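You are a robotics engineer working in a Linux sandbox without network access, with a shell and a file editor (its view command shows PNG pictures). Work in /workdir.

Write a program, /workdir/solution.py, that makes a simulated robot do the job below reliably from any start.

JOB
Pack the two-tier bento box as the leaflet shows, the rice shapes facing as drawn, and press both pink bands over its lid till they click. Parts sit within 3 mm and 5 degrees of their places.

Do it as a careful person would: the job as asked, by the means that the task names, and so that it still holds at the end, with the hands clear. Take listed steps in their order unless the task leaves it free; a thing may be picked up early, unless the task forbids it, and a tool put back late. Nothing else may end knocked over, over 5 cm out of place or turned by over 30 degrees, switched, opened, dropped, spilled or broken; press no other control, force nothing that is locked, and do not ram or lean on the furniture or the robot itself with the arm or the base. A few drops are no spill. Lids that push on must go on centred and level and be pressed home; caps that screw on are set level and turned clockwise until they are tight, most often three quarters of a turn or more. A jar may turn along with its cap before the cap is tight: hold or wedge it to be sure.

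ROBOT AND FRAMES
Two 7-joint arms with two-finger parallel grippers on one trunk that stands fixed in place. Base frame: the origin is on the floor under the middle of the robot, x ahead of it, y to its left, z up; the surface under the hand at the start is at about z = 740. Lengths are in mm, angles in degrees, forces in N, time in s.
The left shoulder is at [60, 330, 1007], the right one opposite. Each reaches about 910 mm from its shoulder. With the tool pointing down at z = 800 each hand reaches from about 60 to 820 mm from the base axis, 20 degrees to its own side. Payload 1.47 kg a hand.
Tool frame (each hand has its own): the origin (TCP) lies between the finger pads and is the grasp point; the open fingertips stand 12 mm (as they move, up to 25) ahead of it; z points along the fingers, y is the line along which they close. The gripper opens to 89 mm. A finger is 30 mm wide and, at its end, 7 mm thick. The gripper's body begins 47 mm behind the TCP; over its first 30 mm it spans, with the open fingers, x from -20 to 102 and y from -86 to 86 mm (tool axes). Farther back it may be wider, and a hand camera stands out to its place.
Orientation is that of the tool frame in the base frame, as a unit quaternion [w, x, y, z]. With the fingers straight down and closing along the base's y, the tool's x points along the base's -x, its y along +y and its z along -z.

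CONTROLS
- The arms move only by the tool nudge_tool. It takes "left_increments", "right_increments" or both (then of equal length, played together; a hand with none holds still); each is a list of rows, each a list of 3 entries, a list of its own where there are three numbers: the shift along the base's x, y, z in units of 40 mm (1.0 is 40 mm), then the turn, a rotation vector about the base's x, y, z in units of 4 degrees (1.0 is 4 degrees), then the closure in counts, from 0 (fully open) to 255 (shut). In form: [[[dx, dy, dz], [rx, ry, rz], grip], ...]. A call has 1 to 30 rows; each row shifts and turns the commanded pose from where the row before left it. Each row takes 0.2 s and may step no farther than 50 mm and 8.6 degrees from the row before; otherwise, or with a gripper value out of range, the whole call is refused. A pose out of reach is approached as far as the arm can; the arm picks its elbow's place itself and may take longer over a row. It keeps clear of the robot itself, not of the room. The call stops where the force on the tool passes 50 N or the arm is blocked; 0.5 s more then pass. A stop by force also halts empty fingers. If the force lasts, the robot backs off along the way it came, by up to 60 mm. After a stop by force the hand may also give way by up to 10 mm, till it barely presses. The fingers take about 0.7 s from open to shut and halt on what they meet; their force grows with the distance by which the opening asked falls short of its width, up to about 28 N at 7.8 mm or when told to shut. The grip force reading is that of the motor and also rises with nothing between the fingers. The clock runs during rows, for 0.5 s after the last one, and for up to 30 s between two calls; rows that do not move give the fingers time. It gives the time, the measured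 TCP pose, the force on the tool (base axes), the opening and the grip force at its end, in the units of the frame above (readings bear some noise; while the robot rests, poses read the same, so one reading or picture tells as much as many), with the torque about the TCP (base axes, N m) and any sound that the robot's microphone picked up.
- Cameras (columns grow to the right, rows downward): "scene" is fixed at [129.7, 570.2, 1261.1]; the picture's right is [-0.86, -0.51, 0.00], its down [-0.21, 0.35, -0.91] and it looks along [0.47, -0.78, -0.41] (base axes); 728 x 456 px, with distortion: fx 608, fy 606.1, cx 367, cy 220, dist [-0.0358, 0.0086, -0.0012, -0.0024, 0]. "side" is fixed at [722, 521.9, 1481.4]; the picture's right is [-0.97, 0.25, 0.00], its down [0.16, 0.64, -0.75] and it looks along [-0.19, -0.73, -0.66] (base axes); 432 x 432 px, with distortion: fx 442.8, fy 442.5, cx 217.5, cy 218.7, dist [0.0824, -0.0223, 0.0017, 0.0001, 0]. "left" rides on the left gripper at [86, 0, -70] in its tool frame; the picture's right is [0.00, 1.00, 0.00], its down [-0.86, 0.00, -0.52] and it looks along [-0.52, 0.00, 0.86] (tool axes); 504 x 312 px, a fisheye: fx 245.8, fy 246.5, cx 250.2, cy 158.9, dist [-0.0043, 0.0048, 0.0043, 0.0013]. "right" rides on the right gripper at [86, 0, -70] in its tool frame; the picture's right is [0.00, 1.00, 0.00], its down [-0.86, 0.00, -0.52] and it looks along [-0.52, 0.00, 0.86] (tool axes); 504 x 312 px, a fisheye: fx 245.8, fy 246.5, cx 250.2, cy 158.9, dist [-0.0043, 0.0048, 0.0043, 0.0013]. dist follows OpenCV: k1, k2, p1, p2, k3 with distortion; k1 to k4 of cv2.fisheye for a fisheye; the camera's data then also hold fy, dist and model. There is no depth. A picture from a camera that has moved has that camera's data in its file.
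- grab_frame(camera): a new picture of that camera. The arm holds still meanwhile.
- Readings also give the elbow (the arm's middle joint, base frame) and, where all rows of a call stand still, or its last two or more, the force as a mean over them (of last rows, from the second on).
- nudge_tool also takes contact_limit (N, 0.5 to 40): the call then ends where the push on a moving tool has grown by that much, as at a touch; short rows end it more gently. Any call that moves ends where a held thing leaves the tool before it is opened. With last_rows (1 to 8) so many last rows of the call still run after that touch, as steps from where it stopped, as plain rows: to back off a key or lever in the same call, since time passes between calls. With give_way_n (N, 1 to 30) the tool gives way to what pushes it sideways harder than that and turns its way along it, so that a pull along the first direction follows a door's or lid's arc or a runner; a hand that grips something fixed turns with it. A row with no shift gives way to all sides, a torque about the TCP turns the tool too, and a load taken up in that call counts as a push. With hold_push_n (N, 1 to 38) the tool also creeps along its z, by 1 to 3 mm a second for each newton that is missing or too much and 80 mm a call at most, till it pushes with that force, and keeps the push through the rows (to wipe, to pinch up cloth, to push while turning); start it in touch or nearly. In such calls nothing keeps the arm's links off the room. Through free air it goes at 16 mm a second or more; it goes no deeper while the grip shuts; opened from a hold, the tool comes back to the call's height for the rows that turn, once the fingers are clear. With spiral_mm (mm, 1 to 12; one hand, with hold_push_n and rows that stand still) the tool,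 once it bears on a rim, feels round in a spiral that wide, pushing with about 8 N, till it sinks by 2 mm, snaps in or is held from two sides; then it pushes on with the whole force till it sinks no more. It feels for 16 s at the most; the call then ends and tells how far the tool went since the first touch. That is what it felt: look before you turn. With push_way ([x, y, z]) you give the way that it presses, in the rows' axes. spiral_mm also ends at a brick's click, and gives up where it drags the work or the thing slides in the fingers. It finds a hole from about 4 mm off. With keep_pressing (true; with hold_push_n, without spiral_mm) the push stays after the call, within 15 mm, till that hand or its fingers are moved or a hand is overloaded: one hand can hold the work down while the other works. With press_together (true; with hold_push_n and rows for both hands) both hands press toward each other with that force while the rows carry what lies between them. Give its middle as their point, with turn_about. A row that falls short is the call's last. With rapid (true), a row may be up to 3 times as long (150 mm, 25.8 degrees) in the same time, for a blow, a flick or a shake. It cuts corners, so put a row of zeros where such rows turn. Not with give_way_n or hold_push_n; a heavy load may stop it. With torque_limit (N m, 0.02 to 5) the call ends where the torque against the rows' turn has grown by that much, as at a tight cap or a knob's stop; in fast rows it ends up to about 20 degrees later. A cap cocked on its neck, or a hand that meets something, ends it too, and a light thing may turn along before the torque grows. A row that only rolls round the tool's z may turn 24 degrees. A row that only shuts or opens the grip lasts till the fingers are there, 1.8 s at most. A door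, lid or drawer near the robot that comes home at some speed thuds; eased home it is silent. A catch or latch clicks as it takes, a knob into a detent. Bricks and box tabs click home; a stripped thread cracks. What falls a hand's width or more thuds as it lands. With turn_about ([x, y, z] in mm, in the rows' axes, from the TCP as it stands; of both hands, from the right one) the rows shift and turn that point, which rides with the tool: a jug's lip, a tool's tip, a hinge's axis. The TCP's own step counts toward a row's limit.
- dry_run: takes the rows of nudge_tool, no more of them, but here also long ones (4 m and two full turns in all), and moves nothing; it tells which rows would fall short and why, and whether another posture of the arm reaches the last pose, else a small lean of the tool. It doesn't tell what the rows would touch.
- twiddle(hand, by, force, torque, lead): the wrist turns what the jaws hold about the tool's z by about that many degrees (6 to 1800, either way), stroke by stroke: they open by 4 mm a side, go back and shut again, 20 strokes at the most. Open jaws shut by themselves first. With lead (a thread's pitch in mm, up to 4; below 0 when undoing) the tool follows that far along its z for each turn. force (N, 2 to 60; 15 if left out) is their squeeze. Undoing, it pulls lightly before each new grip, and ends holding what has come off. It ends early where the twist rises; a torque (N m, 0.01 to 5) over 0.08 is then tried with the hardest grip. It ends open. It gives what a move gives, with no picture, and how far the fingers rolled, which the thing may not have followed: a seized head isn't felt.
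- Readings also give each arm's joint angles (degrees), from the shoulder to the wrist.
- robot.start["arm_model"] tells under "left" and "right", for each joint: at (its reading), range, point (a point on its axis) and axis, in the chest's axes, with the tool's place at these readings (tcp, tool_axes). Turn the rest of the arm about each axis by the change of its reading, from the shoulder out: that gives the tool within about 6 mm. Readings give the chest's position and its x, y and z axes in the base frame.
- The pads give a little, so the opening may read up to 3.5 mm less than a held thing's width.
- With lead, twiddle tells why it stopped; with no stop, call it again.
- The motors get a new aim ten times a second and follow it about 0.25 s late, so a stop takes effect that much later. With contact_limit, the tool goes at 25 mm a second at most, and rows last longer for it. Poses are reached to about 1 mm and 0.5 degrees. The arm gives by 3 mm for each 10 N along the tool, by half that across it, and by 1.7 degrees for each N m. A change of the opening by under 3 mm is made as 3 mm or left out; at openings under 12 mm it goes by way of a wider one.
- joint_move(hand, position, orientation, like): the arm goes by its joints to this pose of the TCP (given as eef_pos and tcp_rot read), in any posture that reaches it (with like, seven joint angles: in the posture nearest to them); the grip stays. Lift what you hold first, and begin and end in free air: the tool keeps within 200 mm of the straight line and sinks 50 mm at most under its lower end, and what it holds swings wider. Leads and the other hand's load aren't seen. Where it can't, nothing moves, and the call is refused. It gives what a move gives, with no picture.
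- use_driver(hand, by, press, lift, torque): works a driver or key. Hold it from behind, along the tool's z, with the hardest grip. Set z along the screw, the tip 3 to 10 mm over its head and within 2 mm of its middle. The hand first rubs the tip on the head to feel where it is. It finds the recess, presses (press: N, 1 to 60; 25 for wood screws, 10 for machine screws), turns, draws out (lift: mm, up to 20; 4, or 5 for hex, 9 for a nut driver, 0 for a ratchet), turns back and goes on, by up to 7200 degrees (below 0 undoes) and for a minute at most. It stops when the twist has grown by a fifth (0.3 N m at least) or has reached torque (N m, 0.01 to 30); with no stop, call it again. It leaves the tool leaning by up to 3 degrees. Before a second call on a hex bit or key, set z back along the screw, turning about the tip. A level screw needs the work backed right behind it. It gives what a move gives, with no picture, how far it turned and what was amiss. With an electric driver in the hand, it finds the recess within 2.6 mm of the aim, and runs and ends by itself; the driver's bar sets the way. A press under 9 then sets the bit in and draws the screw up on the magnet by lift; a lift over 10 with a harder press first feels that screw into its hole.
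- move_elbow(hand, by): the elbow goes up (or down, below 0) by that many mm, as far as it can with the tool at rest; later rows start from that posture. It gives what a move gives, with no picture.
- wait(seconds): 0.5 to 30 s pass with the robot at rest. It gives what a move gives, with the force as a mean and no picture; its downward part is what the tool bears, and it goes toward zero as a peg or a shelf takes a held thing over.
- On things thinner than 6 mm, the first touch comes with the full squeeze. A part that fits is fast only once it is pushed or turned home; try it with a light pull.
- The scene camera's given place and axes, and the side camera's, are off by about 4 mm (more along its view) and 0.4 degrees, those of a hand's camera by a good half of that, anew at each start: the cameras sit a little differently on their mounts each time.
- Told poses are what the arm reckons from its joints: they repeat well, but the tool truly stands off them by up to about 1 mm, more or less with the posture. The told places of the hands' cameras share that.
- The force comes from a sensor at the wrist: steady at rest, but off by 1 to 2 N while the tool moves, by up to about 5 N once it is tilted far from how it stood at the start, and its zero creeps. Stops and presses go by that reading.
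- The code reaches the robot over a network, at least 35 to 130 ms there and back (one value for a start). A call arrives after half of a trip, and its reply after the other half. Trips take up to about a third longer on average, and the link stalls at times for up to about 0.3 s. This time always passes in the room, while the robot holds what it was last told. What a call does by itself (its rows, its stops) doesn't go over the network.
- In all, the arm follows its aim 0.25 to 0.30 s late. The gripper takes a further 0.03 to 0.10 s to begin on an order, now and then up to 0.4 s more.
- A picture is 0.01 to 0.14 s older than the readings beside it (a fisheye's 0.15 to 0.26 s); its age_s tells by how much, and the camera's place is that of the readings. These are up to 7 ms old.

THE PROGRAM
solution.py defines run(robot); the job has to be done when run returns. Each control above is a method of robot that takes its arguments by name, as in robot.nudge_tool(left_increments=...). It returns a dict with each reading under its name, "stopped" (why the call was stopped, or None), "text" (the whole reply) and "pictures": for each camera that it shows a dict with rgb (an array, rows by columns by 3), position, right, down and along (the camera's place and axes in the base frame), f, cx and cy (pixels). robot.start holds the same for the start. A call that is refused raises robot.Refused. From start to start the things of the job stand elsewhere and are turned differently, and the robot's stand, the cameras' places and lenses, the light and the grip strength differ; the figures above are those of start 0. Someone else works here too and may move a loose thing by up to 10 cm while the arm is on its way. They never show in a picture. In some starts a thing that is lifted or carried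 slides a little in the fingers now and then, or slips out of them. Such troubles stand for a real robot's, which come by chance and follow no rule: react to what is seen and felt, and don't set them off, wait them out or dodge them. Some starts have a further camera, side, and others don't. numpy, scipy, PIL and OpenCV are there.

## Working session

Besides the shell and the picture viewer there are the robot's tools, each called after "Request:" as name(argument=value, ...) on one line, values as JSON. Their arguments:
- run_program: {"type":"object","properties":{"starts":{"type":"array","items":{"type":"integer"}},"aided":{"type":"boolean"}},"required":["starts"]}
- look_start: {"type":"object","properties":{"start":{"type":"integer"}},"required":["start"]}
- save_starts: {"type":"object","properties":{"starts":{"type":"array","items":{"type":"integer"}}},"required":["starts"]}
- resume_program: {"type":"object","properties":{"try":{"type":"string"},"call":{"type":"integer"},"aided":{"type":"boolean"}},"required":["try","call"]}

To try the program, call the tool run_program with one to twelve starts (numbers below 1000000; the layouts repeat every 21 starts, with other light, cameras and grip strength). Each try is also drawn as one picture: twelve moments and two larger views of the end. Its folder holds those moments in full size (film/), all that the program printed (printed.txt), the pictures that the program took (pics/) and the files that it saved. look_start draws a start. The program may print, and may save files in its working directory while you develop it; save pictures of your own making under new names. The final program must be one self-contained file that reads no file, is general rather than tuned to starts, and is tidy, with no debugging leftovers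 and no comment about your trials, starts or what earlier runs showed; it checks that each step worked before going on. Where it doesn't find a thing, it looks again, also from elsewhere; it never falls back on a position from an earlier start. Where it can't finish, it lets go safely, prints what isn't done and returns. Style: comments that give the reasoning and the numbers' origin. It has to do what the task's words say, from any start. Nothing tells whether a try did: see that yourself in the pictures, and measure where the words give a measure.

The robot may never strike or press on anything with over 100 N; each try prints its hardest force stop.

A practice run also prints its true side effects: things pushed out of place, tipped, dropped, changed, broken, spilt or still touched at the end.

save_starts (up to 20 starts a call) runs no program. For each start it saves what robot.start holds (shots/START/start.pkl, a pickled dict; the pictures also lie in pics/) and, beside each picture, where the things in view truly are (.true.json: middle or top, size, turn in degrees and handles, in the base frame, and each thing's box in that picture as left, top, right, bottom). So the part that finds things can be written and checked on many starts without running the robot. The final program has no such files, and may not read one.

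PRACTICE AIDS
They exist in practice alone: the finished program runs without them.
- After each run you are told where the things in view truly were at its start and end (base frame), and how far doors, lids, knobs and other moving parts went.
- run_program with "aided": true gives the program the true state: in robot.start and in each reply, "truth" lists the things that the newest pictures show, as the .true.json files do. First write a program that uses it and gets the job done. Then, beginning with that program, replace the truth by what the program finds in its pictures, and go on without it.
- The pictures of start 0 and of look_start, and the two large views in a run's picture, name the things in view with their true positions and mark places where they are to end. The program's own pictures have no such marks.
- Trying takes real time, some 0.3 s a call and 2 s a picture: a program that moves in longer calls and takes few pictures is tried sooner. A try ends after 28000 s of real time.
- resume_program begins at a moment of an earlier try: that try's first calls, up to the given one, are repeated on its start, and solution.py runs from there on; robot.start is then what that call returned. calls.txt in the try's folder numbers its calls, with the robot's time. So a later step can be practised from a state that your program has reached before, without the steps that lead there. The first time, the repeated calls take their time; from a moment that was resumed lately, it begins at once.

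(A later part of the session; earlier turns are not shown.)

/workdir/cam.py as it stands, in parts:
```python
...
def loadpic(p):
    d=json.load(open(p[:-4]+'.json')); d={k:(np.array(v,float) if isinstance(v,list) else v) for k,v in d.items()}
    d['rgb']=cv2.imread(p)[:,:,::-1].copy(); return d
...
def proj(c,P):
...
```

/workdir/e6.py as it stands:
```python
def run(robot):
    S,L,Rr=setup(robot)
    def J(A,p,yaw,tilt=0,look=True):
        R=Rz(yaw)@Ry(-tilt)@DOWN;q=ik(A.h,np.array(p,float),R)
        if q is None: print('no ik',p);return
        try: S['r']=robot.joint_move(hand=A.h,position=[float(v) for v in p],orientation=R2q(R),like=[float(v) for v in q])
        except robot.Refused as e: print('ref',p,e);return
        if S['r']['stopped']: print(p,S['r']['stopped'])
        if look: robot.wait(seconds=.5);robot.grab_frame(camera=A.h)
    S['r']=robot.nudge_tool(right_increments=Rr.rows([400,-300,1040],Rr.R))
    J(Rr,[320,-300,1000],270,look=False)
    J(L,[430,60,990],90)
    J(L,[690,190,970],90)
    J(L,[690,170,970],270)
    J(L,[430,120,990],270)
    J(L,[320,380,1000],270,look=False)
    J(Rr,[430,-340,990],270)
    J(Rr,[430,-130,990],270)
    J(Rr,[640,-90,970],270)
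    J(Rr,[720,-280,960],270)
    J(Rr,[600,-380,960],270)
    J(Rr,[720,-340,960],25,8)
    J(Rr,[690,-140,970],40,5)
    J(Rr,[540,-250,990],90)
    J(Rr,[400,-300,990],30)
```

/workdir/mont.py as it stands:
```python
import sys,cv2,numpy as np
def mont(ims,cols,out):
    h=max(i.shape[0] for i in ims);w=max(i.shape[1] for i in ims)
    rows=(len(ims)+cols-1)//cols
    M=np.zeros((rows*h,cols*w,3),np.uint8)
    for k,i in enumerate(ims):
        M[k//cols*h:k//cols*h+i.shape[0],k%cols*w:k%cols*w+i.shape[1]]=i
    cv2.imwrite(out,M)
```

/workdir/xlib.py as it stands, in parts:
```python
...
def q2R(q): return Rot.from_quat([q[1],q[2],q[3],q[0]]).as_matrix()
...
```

Request:
run_program(starts=[13,14,15,16,17,18,19,20])

```text
start 13: the program ran to its end; ended at 55 s after 42 calls; force stops 0; side effects: none; picture: runs/011_start13/film.png
truly, at the start (base frame, mm): bento box middle [670.0, -125.0, 763.0], turned -90.0 degrees; upper bento tier middle [740.0, 123.0, 766.0], turned -52.0 degrees; bento lid middle [800.0, -125.0, 760.0], turned -92.0 degrees; green divider middle [530.0, 161.0, 764.0], turned -61.0 degrees; green divider middle [549.0, 126.0, 764.0], turned -61.0 degrees; green divider middle [568.0, 91.0, 764.0], turned -61.0 degrees; green divider middle [587.0, 56.0, 764.0], turned -61.0 degrees; heart onigiri middle [439.0, -199.0, 753.0], turned -86.0 degrees; heart onigiri middle [559.0, -343.0, 762.0], turned -176.0 degrees; triangle onigiri middle [644.0, -410.0, 762.0], turned 35.0 degrees; orange food cup middle [457.0, -389.0, 750.0], turned -73.0 degrees; omelette roll middle [435.0, -327.0, 753.0], turned -177.0 degrees; orange food cup middle [762.0, -405.0, 759.0], turned -14.0 degrees; omelette roll middle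 [644.0, -286.0, 762.0], turned -107.0 degrees; cherry tomato middle [871.0, -389.0, 752.0], turned -22.0 degrees; meatball middle [801.0, -227.0, 753.0], turned -173.0 degrees
truly, at the end (base frame, mm): bento box middle [670.0, -125.0, 763.0], turned -90.0 degrees; upper bento tier middle [740.0, 123.0, 766.0], turned -52.0 degrees; bento lid middle [800.0, -125.0, 760.0], turned -92.0 degrees; green divider middle [530.0, 161.0, 764.0], turned -61.0 degrees; green divider middle [549.0, 126.0, 764.0], turned -61.0 degrees; green divider middle [568.0, 91.0, 764.0], turned -61.0 degrees; green divider middle [587.0, 56.0, 764.0], turned -61.0 degrees; heart onigiri middle [439.0, -199.0, 753.0], turned -86.0 degrees; heart onigiri middle [559.0, -343.0, 762.0], turned -176.0 degrees; triangle onigiri middle [644.0, -410.0, 762.0], turned 35.0 degrees; orange food cup middle [457.0, -389.0, 750.0], turned -73.0 degrees; omelette roll middle [435.0, -327.0, 753.0], turned -177.0 degrees; orange food cup middle [762.0, -405.0, 759.0], turned -14.0 degrees; omelette roll middle [644.0, -286.0, 762.0], turned -107.0 degrees; cherry tomato middle [871.0, -389.0, 752.0], turned -22.0 degrees; meatball middle [801.0, -227.0, 753.0], turned -173.0 degrees

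start 14: the program ran to its end; ended at 56 s after 42 calls; force stops 0; side effects: none; picture: runs/011_start14/film.png
truly, at the start (base frame, mm): bento box middle [674.0, -228.0, 763.0], turned -90.0 degrees; upper bento tier middle [766.0, 6.0, 766.0], turned 100.0 degrees; bento lid middle [798.0, -209.0, 760.0], turned -89.0 degrees; green divider middle [556.0, 33.0, 764.0], turned -54.0 degrees; green divider middle [580.0, 1.0, 764.0], turned -54.0 degrees; green divider middle [604.0, -32.0, 764.0], turned -54.0 degrees; green divider middle [627.0, -64.0, 764.0], turned -54.0 degrees; heart onigiri middle [414.0, -328.0, 753.0], turned 126.0 degrees; heart onigiri middle [484.0, -492.0, 756.0], turned -128.0 degrees; triangle onigiri middle [535.0, -414.0, 762.0], turned 65.0 degrees; orange food cup middle [629.0, -389.0, 759.0], turned -90.0 degrees; omelette roll middle [655.0, -469.0, 762.0], turned 42.0 degrees; orange food cup middle [720.0, -351.0, 756.0], turned 125.0 degrees; omelette roll middle [718.0, -497.0, 762.0], turned 87.0 degrees; cherry tomato middle [837.0, -542.0, 752.0], turned -150.0 degrees; meatball middle [728.0, -570.0, 752.0], turned 50.0 degrees
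truly, at the end (base frame, mm): bento box middle [674.0, -228.0, 763.0], turned -90.0 degrees; upper bento tier middle [766.0, 6.0, 766.0], turned 100.0 degrees; bento lid middle [798.0, -209.0, 760.0], turned -89.0 degrees; green divider middle [556.0, 33.0, 764.0], turned -54.0 degrees; green divider middle [580.0, 1.0, 764.0], turned -54.0 degrees; green divider middle [604.0, -32.0, 764.0], turned -54.0 degrees; green divider middle [627.0, -64.0, 764.0], turned -54.0 degrees; heart onigiri middle [414.0, -328.0, 753.0], turned 126.0 degrees; heart onigiri middle [484.0, -492.0, 756.0], turned -128.0 degrees; triangle onigiri middle [535.0, -414.0, 762.0], turned 65.0 degrees; orange food cup middle [629.0, -389.0, 759.0], turned -90.0 degrees; omelette roll middle [655.0, -469.0, 762.0], turned 42.0 degrees; orange food cup middle [720.0, -351.0, 756.0], turned 125.0 degrees; omelette roll middle [718.0, -497.0, 762.0], turned 87.0 degrees; cherry tomato middle [837.0, -542.0, 752.0], turned -150.0 degrees; meatball middle [728.0, -570.0, 752.0], turned 50.0 degrees

start 15: the program ran to its end; ended at 50 s after 42 calls; force stops 0; side effects: none; picture: runs/011_start15/film.png
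truly, at the start (base frame, mm): bento box middle [672.0, -156.0, 763.0], turned -94.0 degrees; upper bento tier middle [476.0, 41.0, 766.0], turned -61.0 degrees; bento lid middle [798.0, -147.0, 760.0], turned -91.0 degrees; green divider middle [649.0, 144.0, 764.0], turned -79.0 degrees; green divider middle [657.0, 105.0, 764.0], turned -79.0 degrees; green divider middle [664.0, 66.0, 764.0], turned -79.0 degrees; green divider middle [672.0, 27.0, 764.0], turned -79.0 degrees; heart onigiri middle [581.0, -299.0, 759.0], turned 9.0 degrees; heart onigiri middle [531.0, -504.0, 758.0], turned -3.0 degrees; triangle onigiri middle [437.0, -133.0, 753.0], turned 55.0 degrees; orange food cup middle [475.0, -300.0, 750.0], turned 74.0 degrees; omelette roll middle [399.0, -247.0, 753.0], turned -16.0 degrees; orange food cup middle [682.0, -321.0, 759.0], turned -26.0 degrees; omelette roll middle [722.0, -413.0, 762.0], turned 106.0 degrees; cherry tomato middle [639.0, -516.0, 752.0], turned -33.0 degrees; meatball middle [851.0, -491.0, 753.0], turned 61.0 degrees
truly, at the end (base frame, mm): bento box middle [672.0, -156.0, 763.0], turned -94.0 degrees; upper bento tier middle [476.0, 41.0, 766.0], turned -61.0 degrees; bento lid middle [798.0, -147.0, 760.0], turned -91.0 degrees; green divider middle [649.0, 144.0, 764.0], turned -79.0 degrees; green divider middle [657.0, 105.0, 764.0], turned -79.0 degrees; green divider middle [664.0, 66.0, 764.0], turned -79.0 degrees; green divider middle [672.0, 27.0, 764.0], turned -79.0 degrees; heart onigiri middle [581.0, -299.0, 759.0], turned 9.0 degrees; heart onigiri middle [531.0, -504.0, 758.0], turned -3.0 degrees; triangle onigiri middle [437.0, -133.0, 753.0], turned 55.0 degrees; orange food cup middle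 [475.0, -300.0, 750.0], turned 74.0 degrees; omelette roll middle [399.0, -247.0, 753.0], turned -16.0 degrees; orange food cup middle [682.0, -321.0, 759.0], turned -26.0 degrees; omelette roll middle [722.0, -413.0, 762.0], turned 106.0 degrees; cherry tomato middle [639.0, -516.0, 752.0], turned -33.0 degrees; meatball middle [851.0, -491.0, 753.0], turned 61.0 degrees

start 16: the program ran to its end; ended at 57 s after 42 calls; force stops 0; side effects: none; picture: runs/011_start16/film.png
truly, at the start (base frame, mm): bento box middle [673.0, -120.0, 763.0], turned -91.0 degrees; upper bento tier middle [747.0, 95.0, 766.0], turned 93.0 degrees; bento lid middle [800.0, -125.0, 760.0], turned -92.0 degrees; green divider middle [639.0, 140.0, 764.0], turned -119.0 degrees; green divider middle [619.0, 105.0, 764.0], turned -119.0 degrees; green divider middle [600.0, 70.0, 764.0], turned -119.0 degrees; green divider middle [580.0, 35.0, 764.0], turned -119.0 degrees; heart onigiri middle [389.0, -410.0, 753.0], turned 17.0 degrees; heart onigiri middle [568.0, -230.0, 761.0], turned -62.0 degrees; triangle onigiri middle [382.0, -190.0, 753.0], turned -30.0 degrees; orange food cup middle [827.0, -389.0, 759.0], turned -18.0 degrees; omelette roll middle [692.0, -270.0, 762.0], turned 36.0 degrees; orange food cup middle [358.0, -306.0, 750.0], turned -104.0 degrees; omelette roll middle [614.0, -327.0, 762.0], turned 42.0 degrees; cherry tomato middle [554.0, -323.0, 761.0], turned -137.0 degrees; meatball middle [708.0, -461.0, 752.0], turned 166.0 degrees
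truly, at the end (base frame, mm): bento box middle [673.0, -120.0, 763.0], turned -91.0 degrees; upper bento tier middle [747.0, 95.0, 766.0], turned 93.0 degrees; bento lid middle [800.0, -125.0, 760.0], turned -92.0 degrees; green divider middle [639.0, 140.0, 764.0], turned -119.0 degrees; green divider middle [619.0, 105.0, 764.0], turned -119.0 degrees; green divider middle [600.0, 70.0, 764.0], turned -119.0 degrees; green divider middle [580.0, 35.0, 764.0], turned -119.0 degrees; heart onigiri middle [389.0, -410.0, 753.0], turned 17.0 degrees; heart onigiri middle [568.0, -230.0, 761.0], turned -62.0 degrees; triangle onigiri middle [382.0, -190.0, 753.0], turned -30.0 degrees; orange food cup middle [827.0, -389.0, 759.0], turned -18.0 degrees; omelette roll middle [692.0, -270.0, 762.0], turned 36.0 degrees; orange food cup middle [358.0, -306.0, 750.0], turned -104.0 degrees; omelette roll middle [614.0, -327.0, 762.0], turned 42.0 degrees; cherry tomato middle [554.0, -323.0, 761.0], turned -137.0 degrees; meatball middle [708.0, -461.0, 752.0], turned 166.0 degrees

start 17: the program ran to its end; ended at 53 s after 42 calls; force stops 0; side effects: none; picture: runs/011_start17/film.png
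truly, at the start (base frame, mm): bento box middle [670.0, -128.0, 763.0], turned -88.0 degrees; upper bento tier middle [771.0, 129.0, 766.0], turned -75.0 degrees; bento lid middle [797.0, -101.0, 760.0], turned -88.0 degrees; green divider middle [582.0, 148.0, 764.0], turned -57.0 degrees; green divider middle [604.0, 114.0, 764.0], turned -57.0 degrees; green divider middle [626.0, 81.0, 764.0], turned -57.0 degrees; green divider middle [647.0, 47.0, 764.0], turned -57.0 degrees; heart onigiri middle [882.0, -381.0, 753.0], turned 148.0 degrees; heart onigiri middle [375.0, -219.0, 753.0], turned -87.0 degrees; triangle onigiri middle [584.0, -418.0, 762.0], turned 36.0 degrees; orange food cup middle [389.0, -285.0, 750.0], turned -129.0 degrees; omelette roll middle [432.0, -452.0, 753.0], turned -56.0 degrees; orange food cup middle [756.0, -285.0, 759.0], turned -22.0 degrees; omelette roll middle [650.0, -410.0, 762.0], turned 80.0 degrees; cherry tomato middle [673.0, -467.0, 752.0], turned 7.0 degrees; meatball middle [474.0, -267.0, 752.0], turned -40.0 degrees
truly, at the end (base frame, mm): bento box middle [670.0, -128.0, 763.0], turned -88.0 degrees; upper bento tier middle [771.0, 129.0, 766.0], turned -75.0 degrees; bento lid middle [797.0, -101.0, 760.0], turned -88.0 degrees; green divider middle [582.0, 148.0, 764.0], turned -57.0 degrees; green divider middle [604.0, 114.0, 764.0], turned -57.0 degrees; green divider middle [626.0, 81.0, 764.0], turned -57.0 degrees; green divider middle [647.0, 47.0, 764.0], turned -57.0 degrees; heart onigiri middle [882.0, -381.0, 753.0], turned 148.0 degrees; heart onigiri middle [375.0, -219.0, 753.0], turned -87.0 degrees; triangle onigiri middle [584.0, -418.0, 762.0], turned 36.0 degrees; orange food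 cup middle [389.0, -285.0, 750.0], turned -129.0 degrees; omelette roll middle [432.0, -452.0, 753.0], turned -56.0 degrees; orange food cup middle [756.0, -285.0, 759.0], turned -22.0 degrees; omelette roll middle [650.0, -410.0, 762.0], turned 80.0 degrees; cherry tomato middle [673.0, -467.0, 752.0], turned 7.0 degrees; meatball middle [474.0, -267.0, 752.0], turned -40.0 degrees

start 18: the program ran to its end; ended at 56 s after 42 calls; force stops 0; side effects: none; picture: runs/011_start18/film.png
truly, at the start (base frame, mm): bento box middle [670.0, -125.0, 763.0], turned -90.0 degrees; upper bento tier middle [739.0, 129.0, 766.0], turned -88.0 degrees; bento lid middle [795.0, -120.0, 760.0], turned -93.0 degrees; green divider middle [576.0, 122.0, 764.0], turned -71.0 degrees; green divider middle [589.0, 84.0, 764.0], turned -71.0 degrees; green divider middle [601.0, 46.0, 764.0], turned -71.0 degrees; green divider middle [614.0, 9.0, 764.0], turned -71.0 degrees; heart onigiri middle [808.0, -285.0, 762.0], turned -10.0 degrees; heart onigiri middle [412.0, -267.0, 753.0], turned -146.0 degrees; triangle onigiri middle [551.0, -349.0, 762.0], turned -85.0 degrees; orange food cup middle [724.0, -278.0, 759.0], turned -39.0 degrees; omelette roll middle [445.0, -184.0, 753.0], turned 148.0 degrees; orange food cup middle [803.0, -425.0, 759.0], turned 95.0 degrees; omelette roll middle [929.0, -379.0, 753.0], turned -167.0 degrees; cherry tomato middle [599.0, -452.0, 752.0], turned 45.0 degrees; meatball middle [672.0, -337.0, 761.0], turned 9.0 degrees
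truly, at the end (base frame, mm): bento box middle [670.0, -125.0, 763.0], turned -90.0 degrees; upper bento tier middle [739.0, 129.0, 766.0], turned -88.0 degrees; bento lid middle [795.0, -120.0, 760.0], turned -93.0 degrees; green divider middle [576.0, 122.0, 764.0], turned -71.0 degrees; green divider middle [589.0, 84.0, 764.0], turned -71.0 degrees; green divider middle [601.0, 46.0, 764.0], turned -71.0 degrees; green divider middle [614.0, 9.0, 764.0], turned -71.0 degrees; heart onigiri middle [808.0, -285.0, 762.0], turned -10.0 degrees; heart onigiri middle [412.0, -267.0, 753.0], turned -146.0 degrees; triangle onigiri middle [551.0, -349.0, 762.0], turned -85.0 degrees; orange food cup middle [724.0, -278.0, 759.0], turned -39.0 degrees; omelette roll middle [445.0, -184.0, 753.0], turned 148.0 degrees; orange food cup middle [803.0, -425.0, 759.0], turned 95.0 degrees; omelette roll middle [929.0, -379.0, 753.0], turned -167.0 degrees; cherry tomato middle [599.0, -452.0, 752.0], turned 45.0 degrees; meatball middle [672.0, -337.0, 761.0], turned 9.0 degrees

start 19: the program ran to its end; ended at 54 s after 42 calls; force stops 0; side effects: none; picture: runs/011_start19/film.png
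truly, at the start (base frame, mm): bento box middle [670.0, -125.0, 763.0], turned -90.0 degrees; upper bento tier middle [768.0, 92.0, 766.0], turned -84.0 degrees; bento lid middle [800.0, -125.0, 760.0], turned -92.0 degrees; green divider middle [624.0, 165.0, 764.0], turned -83.0 degrees; green divider middle [629.0, 126.0, 764.0], turned -83.0 degrees; green divider middle [634.0, 86.0, 764.0], turned -83.0 degrees; green divider middle [639.0, 46.0, 764.0], turned -83.0 degrees; heart onigiri middle [422.0, -16.0, 753.0], turned 63.0 degrees; heart onigiri middle [504.0, -215.0, 753.0], turned 113.0 degrees; triangle onigiri middle [563.0, -21.0, 753.0], turned -92.0 degrees; orange food cup middle [408.0, -178.0, 750.0], turned 111.0 degrees; omelette roll middle [684.0, -287.0, 762.0], turned -122.0 degrees; orange food cup middle [469.0, -293.0, 750.0], turned 66.0 degrees; omelette roll middle [676.0, -463.0, 753.0], turned 102.0 degrees; cherry tomato middle [383.0, -364.0, 752.0], turned 52.0 degrees; meatball middle [857.0, -427.0, 752.0], turned -50.0 degrees
truly, at the end (base frame, mm): bento box middle [670.0, -125.0, 763.0], turned -90.0 degrees; upper bento tier middle [768.0, 92.0, 766.0], turned -84.0 degrees; bento lid middle [800.0, -125.0, 760.0], turned -92.0 degrees; green divider middle [624.0, 165.0, 764.0], turned -83.0 degrees; green divider middle [629.0, 126.0, 764.0], turned -83.0 degrees; green divider middle [634.0, 86.0, 764.0], turned -83.0 degrees; green divider middle [639.0, 46.0, 764.0], turned -83.0 degrees; heart onigiri middle [422.0, -16.0, 753.0], turned 63.0 degrees; heart onigiri middle [504.0, -215.0, 753.0], turned 113.0 degrees; triangle onigiri middle [563.0, -21.0, 753.0], turned -92.0 degrees; orange food cup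 middle [408.0, -178.0, 750.0], turned 111.0 degrees; omelette roll middle [684.0, -287.0, 762.0], turned -122.0 degrees; orange food cup middle [469.0, -293.0, 750.0], turned 66.0 degrees; omelette roll middle [676.0, -463.0, 753.0], turned 102.0 degrees; cherry tomato middle [383.0, -364.0, 752.0], turned 52.0 degrees; meatball middle [857.0, -427.0, 752.0], turned -50.0 degrees

start 20: the program ran to its end; ended at 54 s after 42 calls; force stops 0; side effects: none; picture: runs/011_start20/film.png
truly, at the start (base frame, mm): bento box middle [670.0, -125.0, 763.0], turned -90.0 degrees; upper bento tier middle [748.0, 120.0, 766.0], turned -83.0 degrees; bento lid middle [791.0, -131.0, 760.0], turned -88.0 degrees; green divider middle [600.0, 187.0, 764.0], turned -96.0 degrees; green divider middle [596.0, 148.0, 764.0], turned -96.0 degrees; green divider middle [592.0, 108.0, 764.0], turned -96.0 degrees; green divider middle [587.0, 68.0, 764.0], turned -96.0 degrees; heart onigiri middle [531.0, -37.0, 753.0], turned 162.0 degrees; heart onigiri middle [623.0, -458.0, 757.0], turned -60.0 degrees; triangle onigiri middle [527.0, -211.0, 753.0], turned -177.0 degrees; orange food cup middle [446.0, -390.0, 750.0], turned 101.0 degrees; omelette roll middle [757.0, -419.0, 762.0], turned 109.0 degrees; orange food cup middle [823.0, -406.0, 759.0], turned 98.0 degrees; omelette roll middle [581.0, -296.0, 762.0], turned 121.0 degrees; cherry tomato middle [760.0, -307.0, 761.0], turned -20.0 degrees; meatball middle [462.0, -222.0, 752.0], turned 30.0 degrees
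truly, at the end (base frame, mm): bento box middle [670.0, -125.0, 763.0], turned -90.0 degrees; upper bento tier middle [748.0, 120.0, 766.0], turned -83.0 degrees; bento lid middle [791.0, -131.0, 760.0], turned -88.0 degrees; green divider middle [600.0, 187.0, 764.0], turned -96.0 degrees; green divider middle [596.0, 148.0, 764.0], turned -96.0 degrees; green divider middle [592.0, 108.0, 764.0], turned -96.0 degrees; green divider middle [587.0, 68.0, 764.0], turned -96.0 degrees; heart onigiri middle [531.0, -37.0, 753.0], turned 162.0 degrees; heart onigiri middle [623.0, -458.0, 757.0], turned -60.0 degrees; triangle onigiri middle [527.0, -211.0, 753.0], turned -177.0 degrees; orange food cup middle [446.0, -390.0, 750.0], turned 101.0 degrees; omelette roll middle [757.0, -419.0, 762.0], turned 109.0 degrees; orange food cup middle [823.0, -406.0, 759.0], turned 98.0 degrees; omelette roll middle [581.0, -296.0, 762.0], turned 121.0 degrees; cherry tomato middle [760.0, -307.0, 761.0], turned -20.0 degrees; meatball middle [462.0, -222.0, 752.0], turned 30.0 degrees
```

```bash
cd /workdir
cat runs/01[01]*/printed.txt | head; python3 - <<'E'
from mont import *
from cam import *
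import glob
def rundir(s): return [d for d in glob.glob(f'runs/0*_start{s}') if d[5:8] in('009','010','011')][0]
ims=[]
for s in range(21):
    fs=sorted(glob.glob(rundir(s)+'/pics/*.png'))[4:]
    cs=[loadpic(f) for f in fs]
    res=1.75;nx,ny=330,310
    g=np.mgrid[0:nx,0:ny].astype(float);P=np.stack([930-g[0]*res,-60-g[1]*res,np.full((nx,ny),762.)],-1)
    best=np.full((nx,ny),1e9);out=np.zeros((nx,ny,3),np.uint8)
    for c in cs:
        m=proj(c,P).astype(np.float32);u,v=m[...,0],m[...,1]
        ok=(u>15)&(u<490)&(v>1)&((v<195)|((abs(u-250)<80)&(v<290)))
        d=np.linalg.norm(P-c['position'],axis=2)+1e6*~ok
        im=cv2.remap(c['rgb'],m[...,0],m[...,1],cv2.INTER_LINEAR)
        k=d<best;out[k]=im[k];best[k]=d[k]
    out=out[:,:,::-1].copy();cv2.putText(out,str(s),(5,325),0,.8,(0,255,255),2);ims.append(out)
mont(ims,6,'v/a.png')
E
```

```text
(no output)
```

View /workdir/v/a.png

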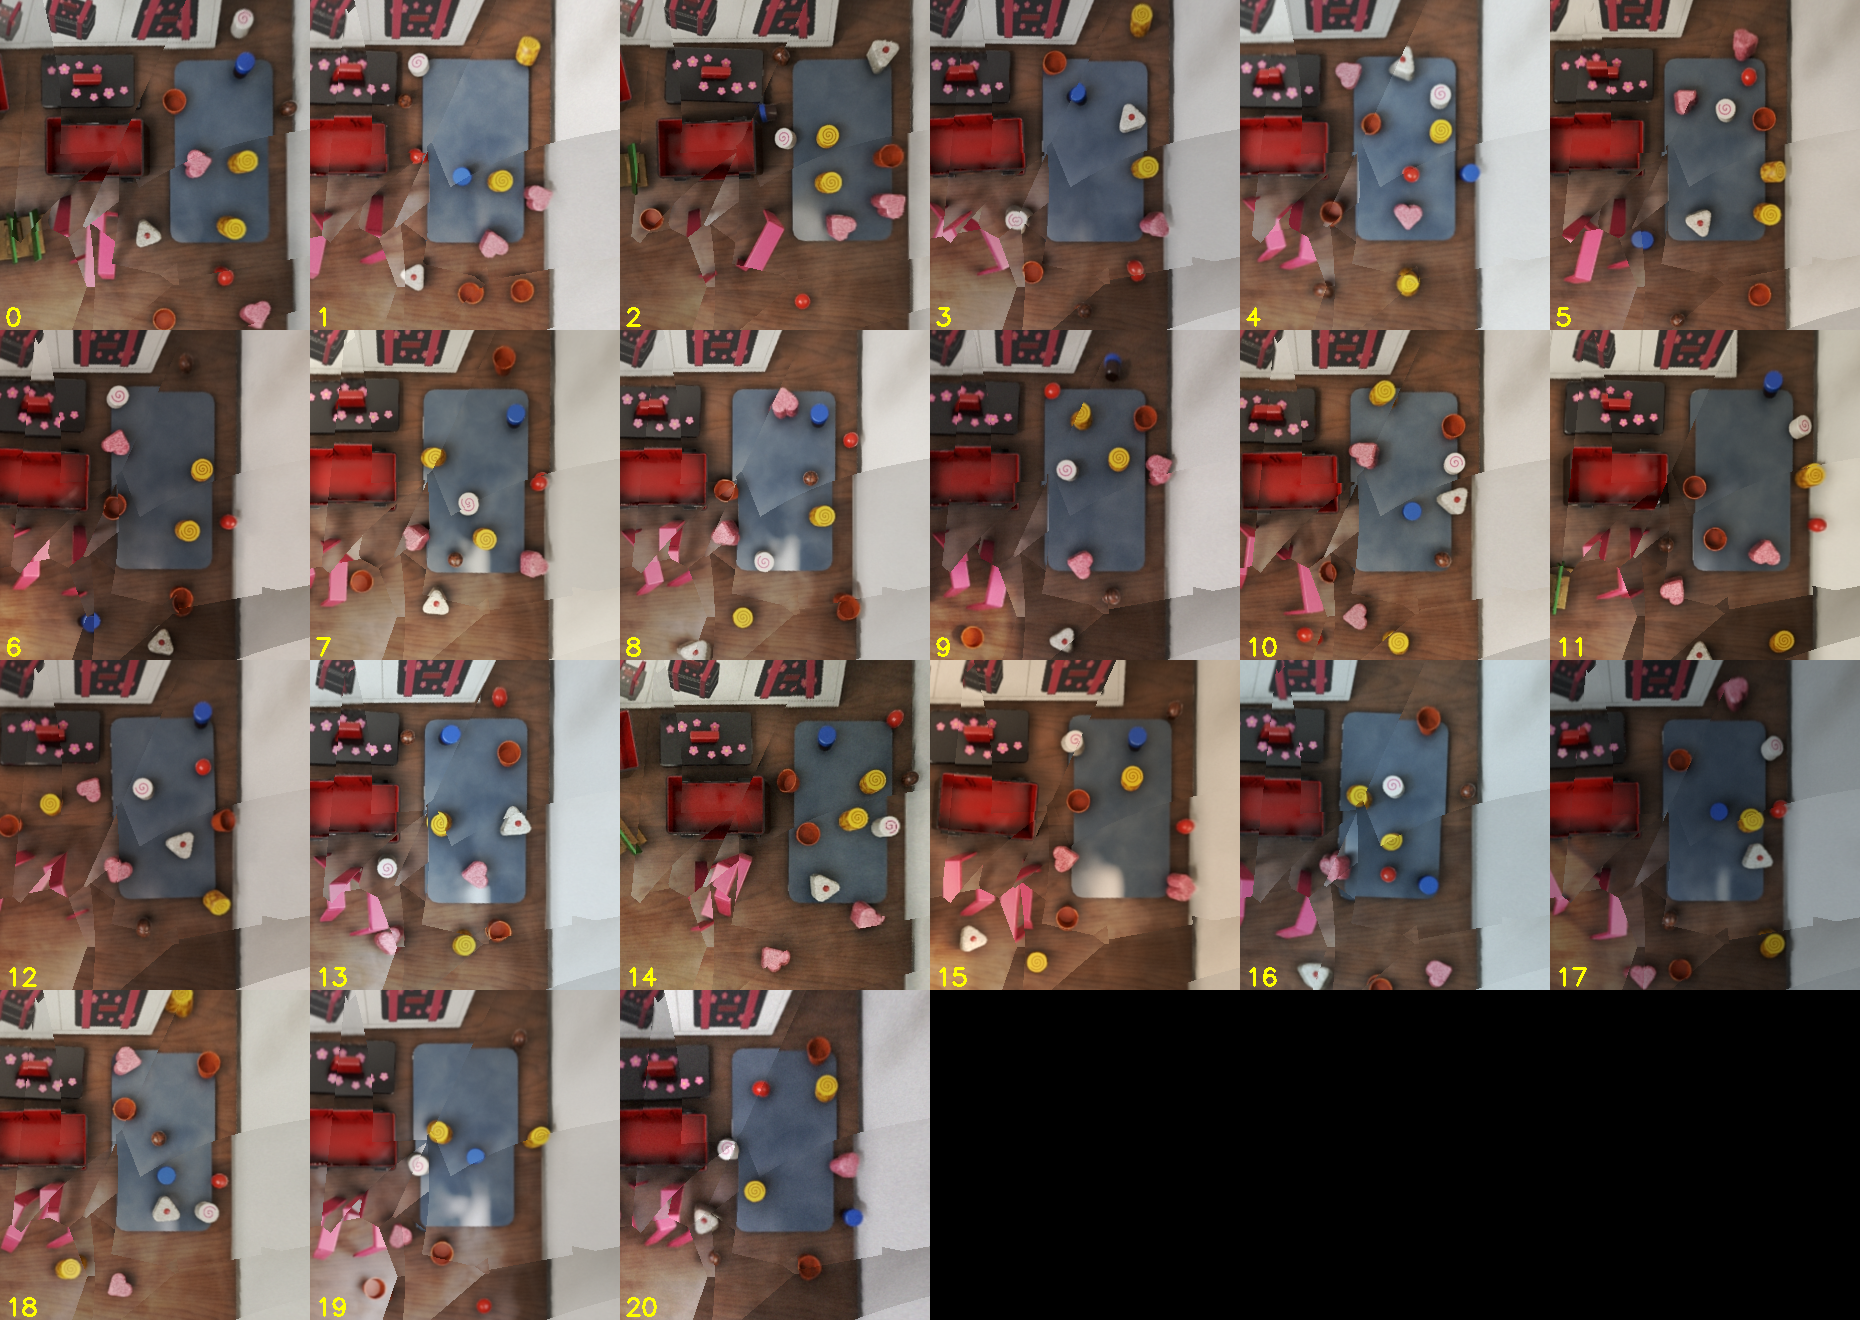

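```bash
cd /workdir
cat > fcal.py <<'E'
from cam import *
from scipy.spatial.transform import Rotation as Rot
from scipy.optimize import least_squares
from scipy.ndimage import map_coordinates
import glob
def rundir(s): return [d for d in glob.glob(f'runs/0*_start{s}') if d[5:8] in('009','010','011')][0]
A=np.arcsin(0.5174)
def toolcam(c,x):
    R=np.array([[0,1.,0],[-np.cos(A),0,-np.sin(A)],[-np.sin(A),0,np.cos(A)]])
    d=dict(c);d['position']=np.array([85.3,0,-69.8])+x[:3]@R
    d['right'],d['down'],d['along']=Rot.from_rotvec(np.radians(x[3:6])).as_matrix()@R
    return d
def lines(g,w=88.8):
    h=w/2;zt=12.5;L=[]
    for s in(-1,1):
        L+=[((-12,s*h,zt+g[0]),(9,s*h,zt+g[0]),s,20),
            ((-15+g[1],s*h,zt-4),(-15+g[1],s*h,zt-30),s,24),
            ((15+g[2],s*(h+7+g[4]),zt-28),(15+g[2],s*(h+7+g[4]),zt-3),s,30),
            ((15+g[2],s*(h+5.6),zt+g[3]),(15+g[2],s*(h+3.2),zt+g[3]),s,5)]
    P=[];T=[];S=[]
    for a,b,s,n in L:
        a=np.array(a,float);b=np.array(b,float);t=np.linspace(0,1,n)[:,None]
        P.append(a+(b-a)*t);T.append(np.tile((b-a)/np.linalg.norm(b-a),(n,1)));S.append(np.full(n,s))
    return np.vstack(P),np.vstack(T),np.concatenate(S)
def measure(c,gray,x,g,sr):
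    d=toolcam(c,x);P,T,S=lines(g);u=proj(d,P);t=proj(d,P+T*.5)-u;t/=np.linalg.norm(t,axis=1)[:,None]
    n=np.c_[-t[:,1],t[:,0]]
    ctr=proj(d,np.c_[0*S+5,S*47,0*S-5.]);n*=np.sign(((u-ctr)*n).sum(1))[:,None]
    s=np.arange(-sr-1,sr+1.01,.25);q=u[:,None]+n[:,None]*s[:,None]
    pr=map_coordinates(gray,[q[...,1],q[...,0]],order=3);gr=pr[:,6:]-pr[:,:-6];s=s[3:-3]
    k=np.clip(gr.argmax(1),1,len(s)-2);i=np.arange(len(k));a,b,cc=gr[i,k-1],gr[i,k],gr[i,k+1]
    off=s[k]+.25*np.clip((a-cc)/(2*(a-2*b+cc)-1e-9),-1,1)
    return u+n*off[:,None],n
def resid(c,x,g,m):
    return ((proj(toolcam(c,x),lines(g)[0])-m[0])*m[1]).sum(1)
def fit(c,gray,g):
    x=np.zeros(6)
    for sr in (10,4,2):
        m=measure(c,gray,x,g,sr)
        x=least_squares(lambda x:np.r_[resid(c,x,g,m),x[:3]/2.5*.5,x[3:]/.25*.5],x,loss='soft_l1',f_scale=.5).x
    return x,m
if __name__=='__main__':
    np.set_printoptions(precision=2,suppress=True,linewidth=200)
    D=[]
    for s in range(21):
        for h in('left','right'):
            cs=[loadpic(f) for f in sorted(glob.glob(rundir(s)+f'/pics/*{h}.png'))]
            D.append((cs[0],np.mean([c['rgb'].astype(float).mean(2) for c in cs],0)))
    g=np.array([-.5,0,1,0,0.])
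    for it in range(4):
        F=[fit(c,gr,g) for c,gr in D]
        X=np.array([f[0] for f in F])
        def r(v):
            return np.concatenate([resid(c,f[0]+np.r_[v[5:8],0,0,0],v[:5],f[1]) for (c,_),f in zip(D,F)]+[(X[:,:3].mean(0)+v[5:8])*3,v[:5]*3])
        v=least_squares(r,np.r_[g,0,0,0],loss='soft_l1',f_scale=.5).x;g=v[:5]
        print(g,X.mean(0),X.std(0),np.median(np.abs(r(v))))
    print(X[:6])
    e=np.array([resid(c,f[0],g,f[1]) for (c,_),f in zip(D,F)]);print(np.median(e,0)[:79])
    import pickle
    from xlib import q2R
    for s in range(3):
      d=pickle.load(open(f'shots/{s}/start.pkl','rb'))
      for h in('left','right'):
        R=q2R(d[h+'_tcp_rot']);c=d['pictures'][h];print((c['position']-d[h+'_eef_pos'])@R,c['along']@R*100)
E
python3 fcal.py
```

```text
[ 0.48  0.09  0.02 -0.02  0.51] [ 0.2   3.89 -0.87 -2.51 -0.04 -0.06] [0.93 1.3  2.88 0.45 0.21 0.43] 0.2710966277585227
[ 0.33  0.25 -0.03 -0.02  0.68] [ 0.09  3.08  0.18 -2.13 -0.08 -0.03] [1.04 1.18 2.86 0.36 0.18 0.44] 0.27781673360618414
[ 0.33  0.26 -0.02 -0.03  0.68] [ 0.08  3.05 -0.05 -2.13 -0.08 -0.03] [1.04 1.16 2.86 0.37 0.18 0.43] 0.27536677924362357
[ 0.33  0.26 -0.02 -0.03  0.68] [ 0.08  3.03 -0.05 -2.12 -0.08 -0.03] [1.04 1.16 2.86 0.37 0.18 0.43] 0.2750604408450464
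[[ 1.36  1.26  4.3  -2.03 -0.1   0.11]
 [ 1.1   3.46  0.97 -1.94 -0.31  0.06]
 [ 1.38  2.75  4.57 -2.1   0.09 -2.63]
 [ 0.49  2.38  1.74 -2.12 -0.34 -0.01]
 [ 0.62  3.69  1.2  -1.96 -0.13 -0.09]
 [-0.92  1.05  2.47 -2.09  0.12 -0.01]]
[-0.14 -0.28 -0.21 -0.21 -0.21 -0.12 -0.15 -0.11 -0.01 -0.02  0.02  0.08  0.07  0.12  0.15  0.16  0.22  0.25  0.3   0.34  0.41  0.41  0.39  0.34  0.31  0.26  0.23  0.17  0.17  0.14  0.09  0.04  0.04
 -0.05 -0.05 -0.07 -0.13 -0.2  -0.17 -0.26 -0.31 -0.34 -0.41 -0.45 -0.35 -0.38 -0.41 -0.46 -0.51 -0.57 -0.61 -0.69 -0.74 -0.75 -0.79 -0.78 -0.37  0.64  0.76  0.7   0.69  0.63  0.61  0.54  0.5   0.46
  0.45  0.4   0.41  0.39  0.38  0.37  0.27  0.21 -0.07 -0.07 -0.07 -0.07  0.  ]
[ 85.1   0.4 -69.6] [-51.74  -0.02  85.58]
[ 86.03  -0.39 -69.88] [-51.86   0.07  85.5 ]
[ 85.3   0.5 -69.5] [-51.66   0.01  85.62]
[ 85.66  -0.24 -70.07] [-51.6   -0.05  85.65]
[ 85.2   0.9 -69.2] [-51.73  -0.06  85.59]
[ 85.96  -0.2  -69.87] [-51.66  -0.07  85.61]
```

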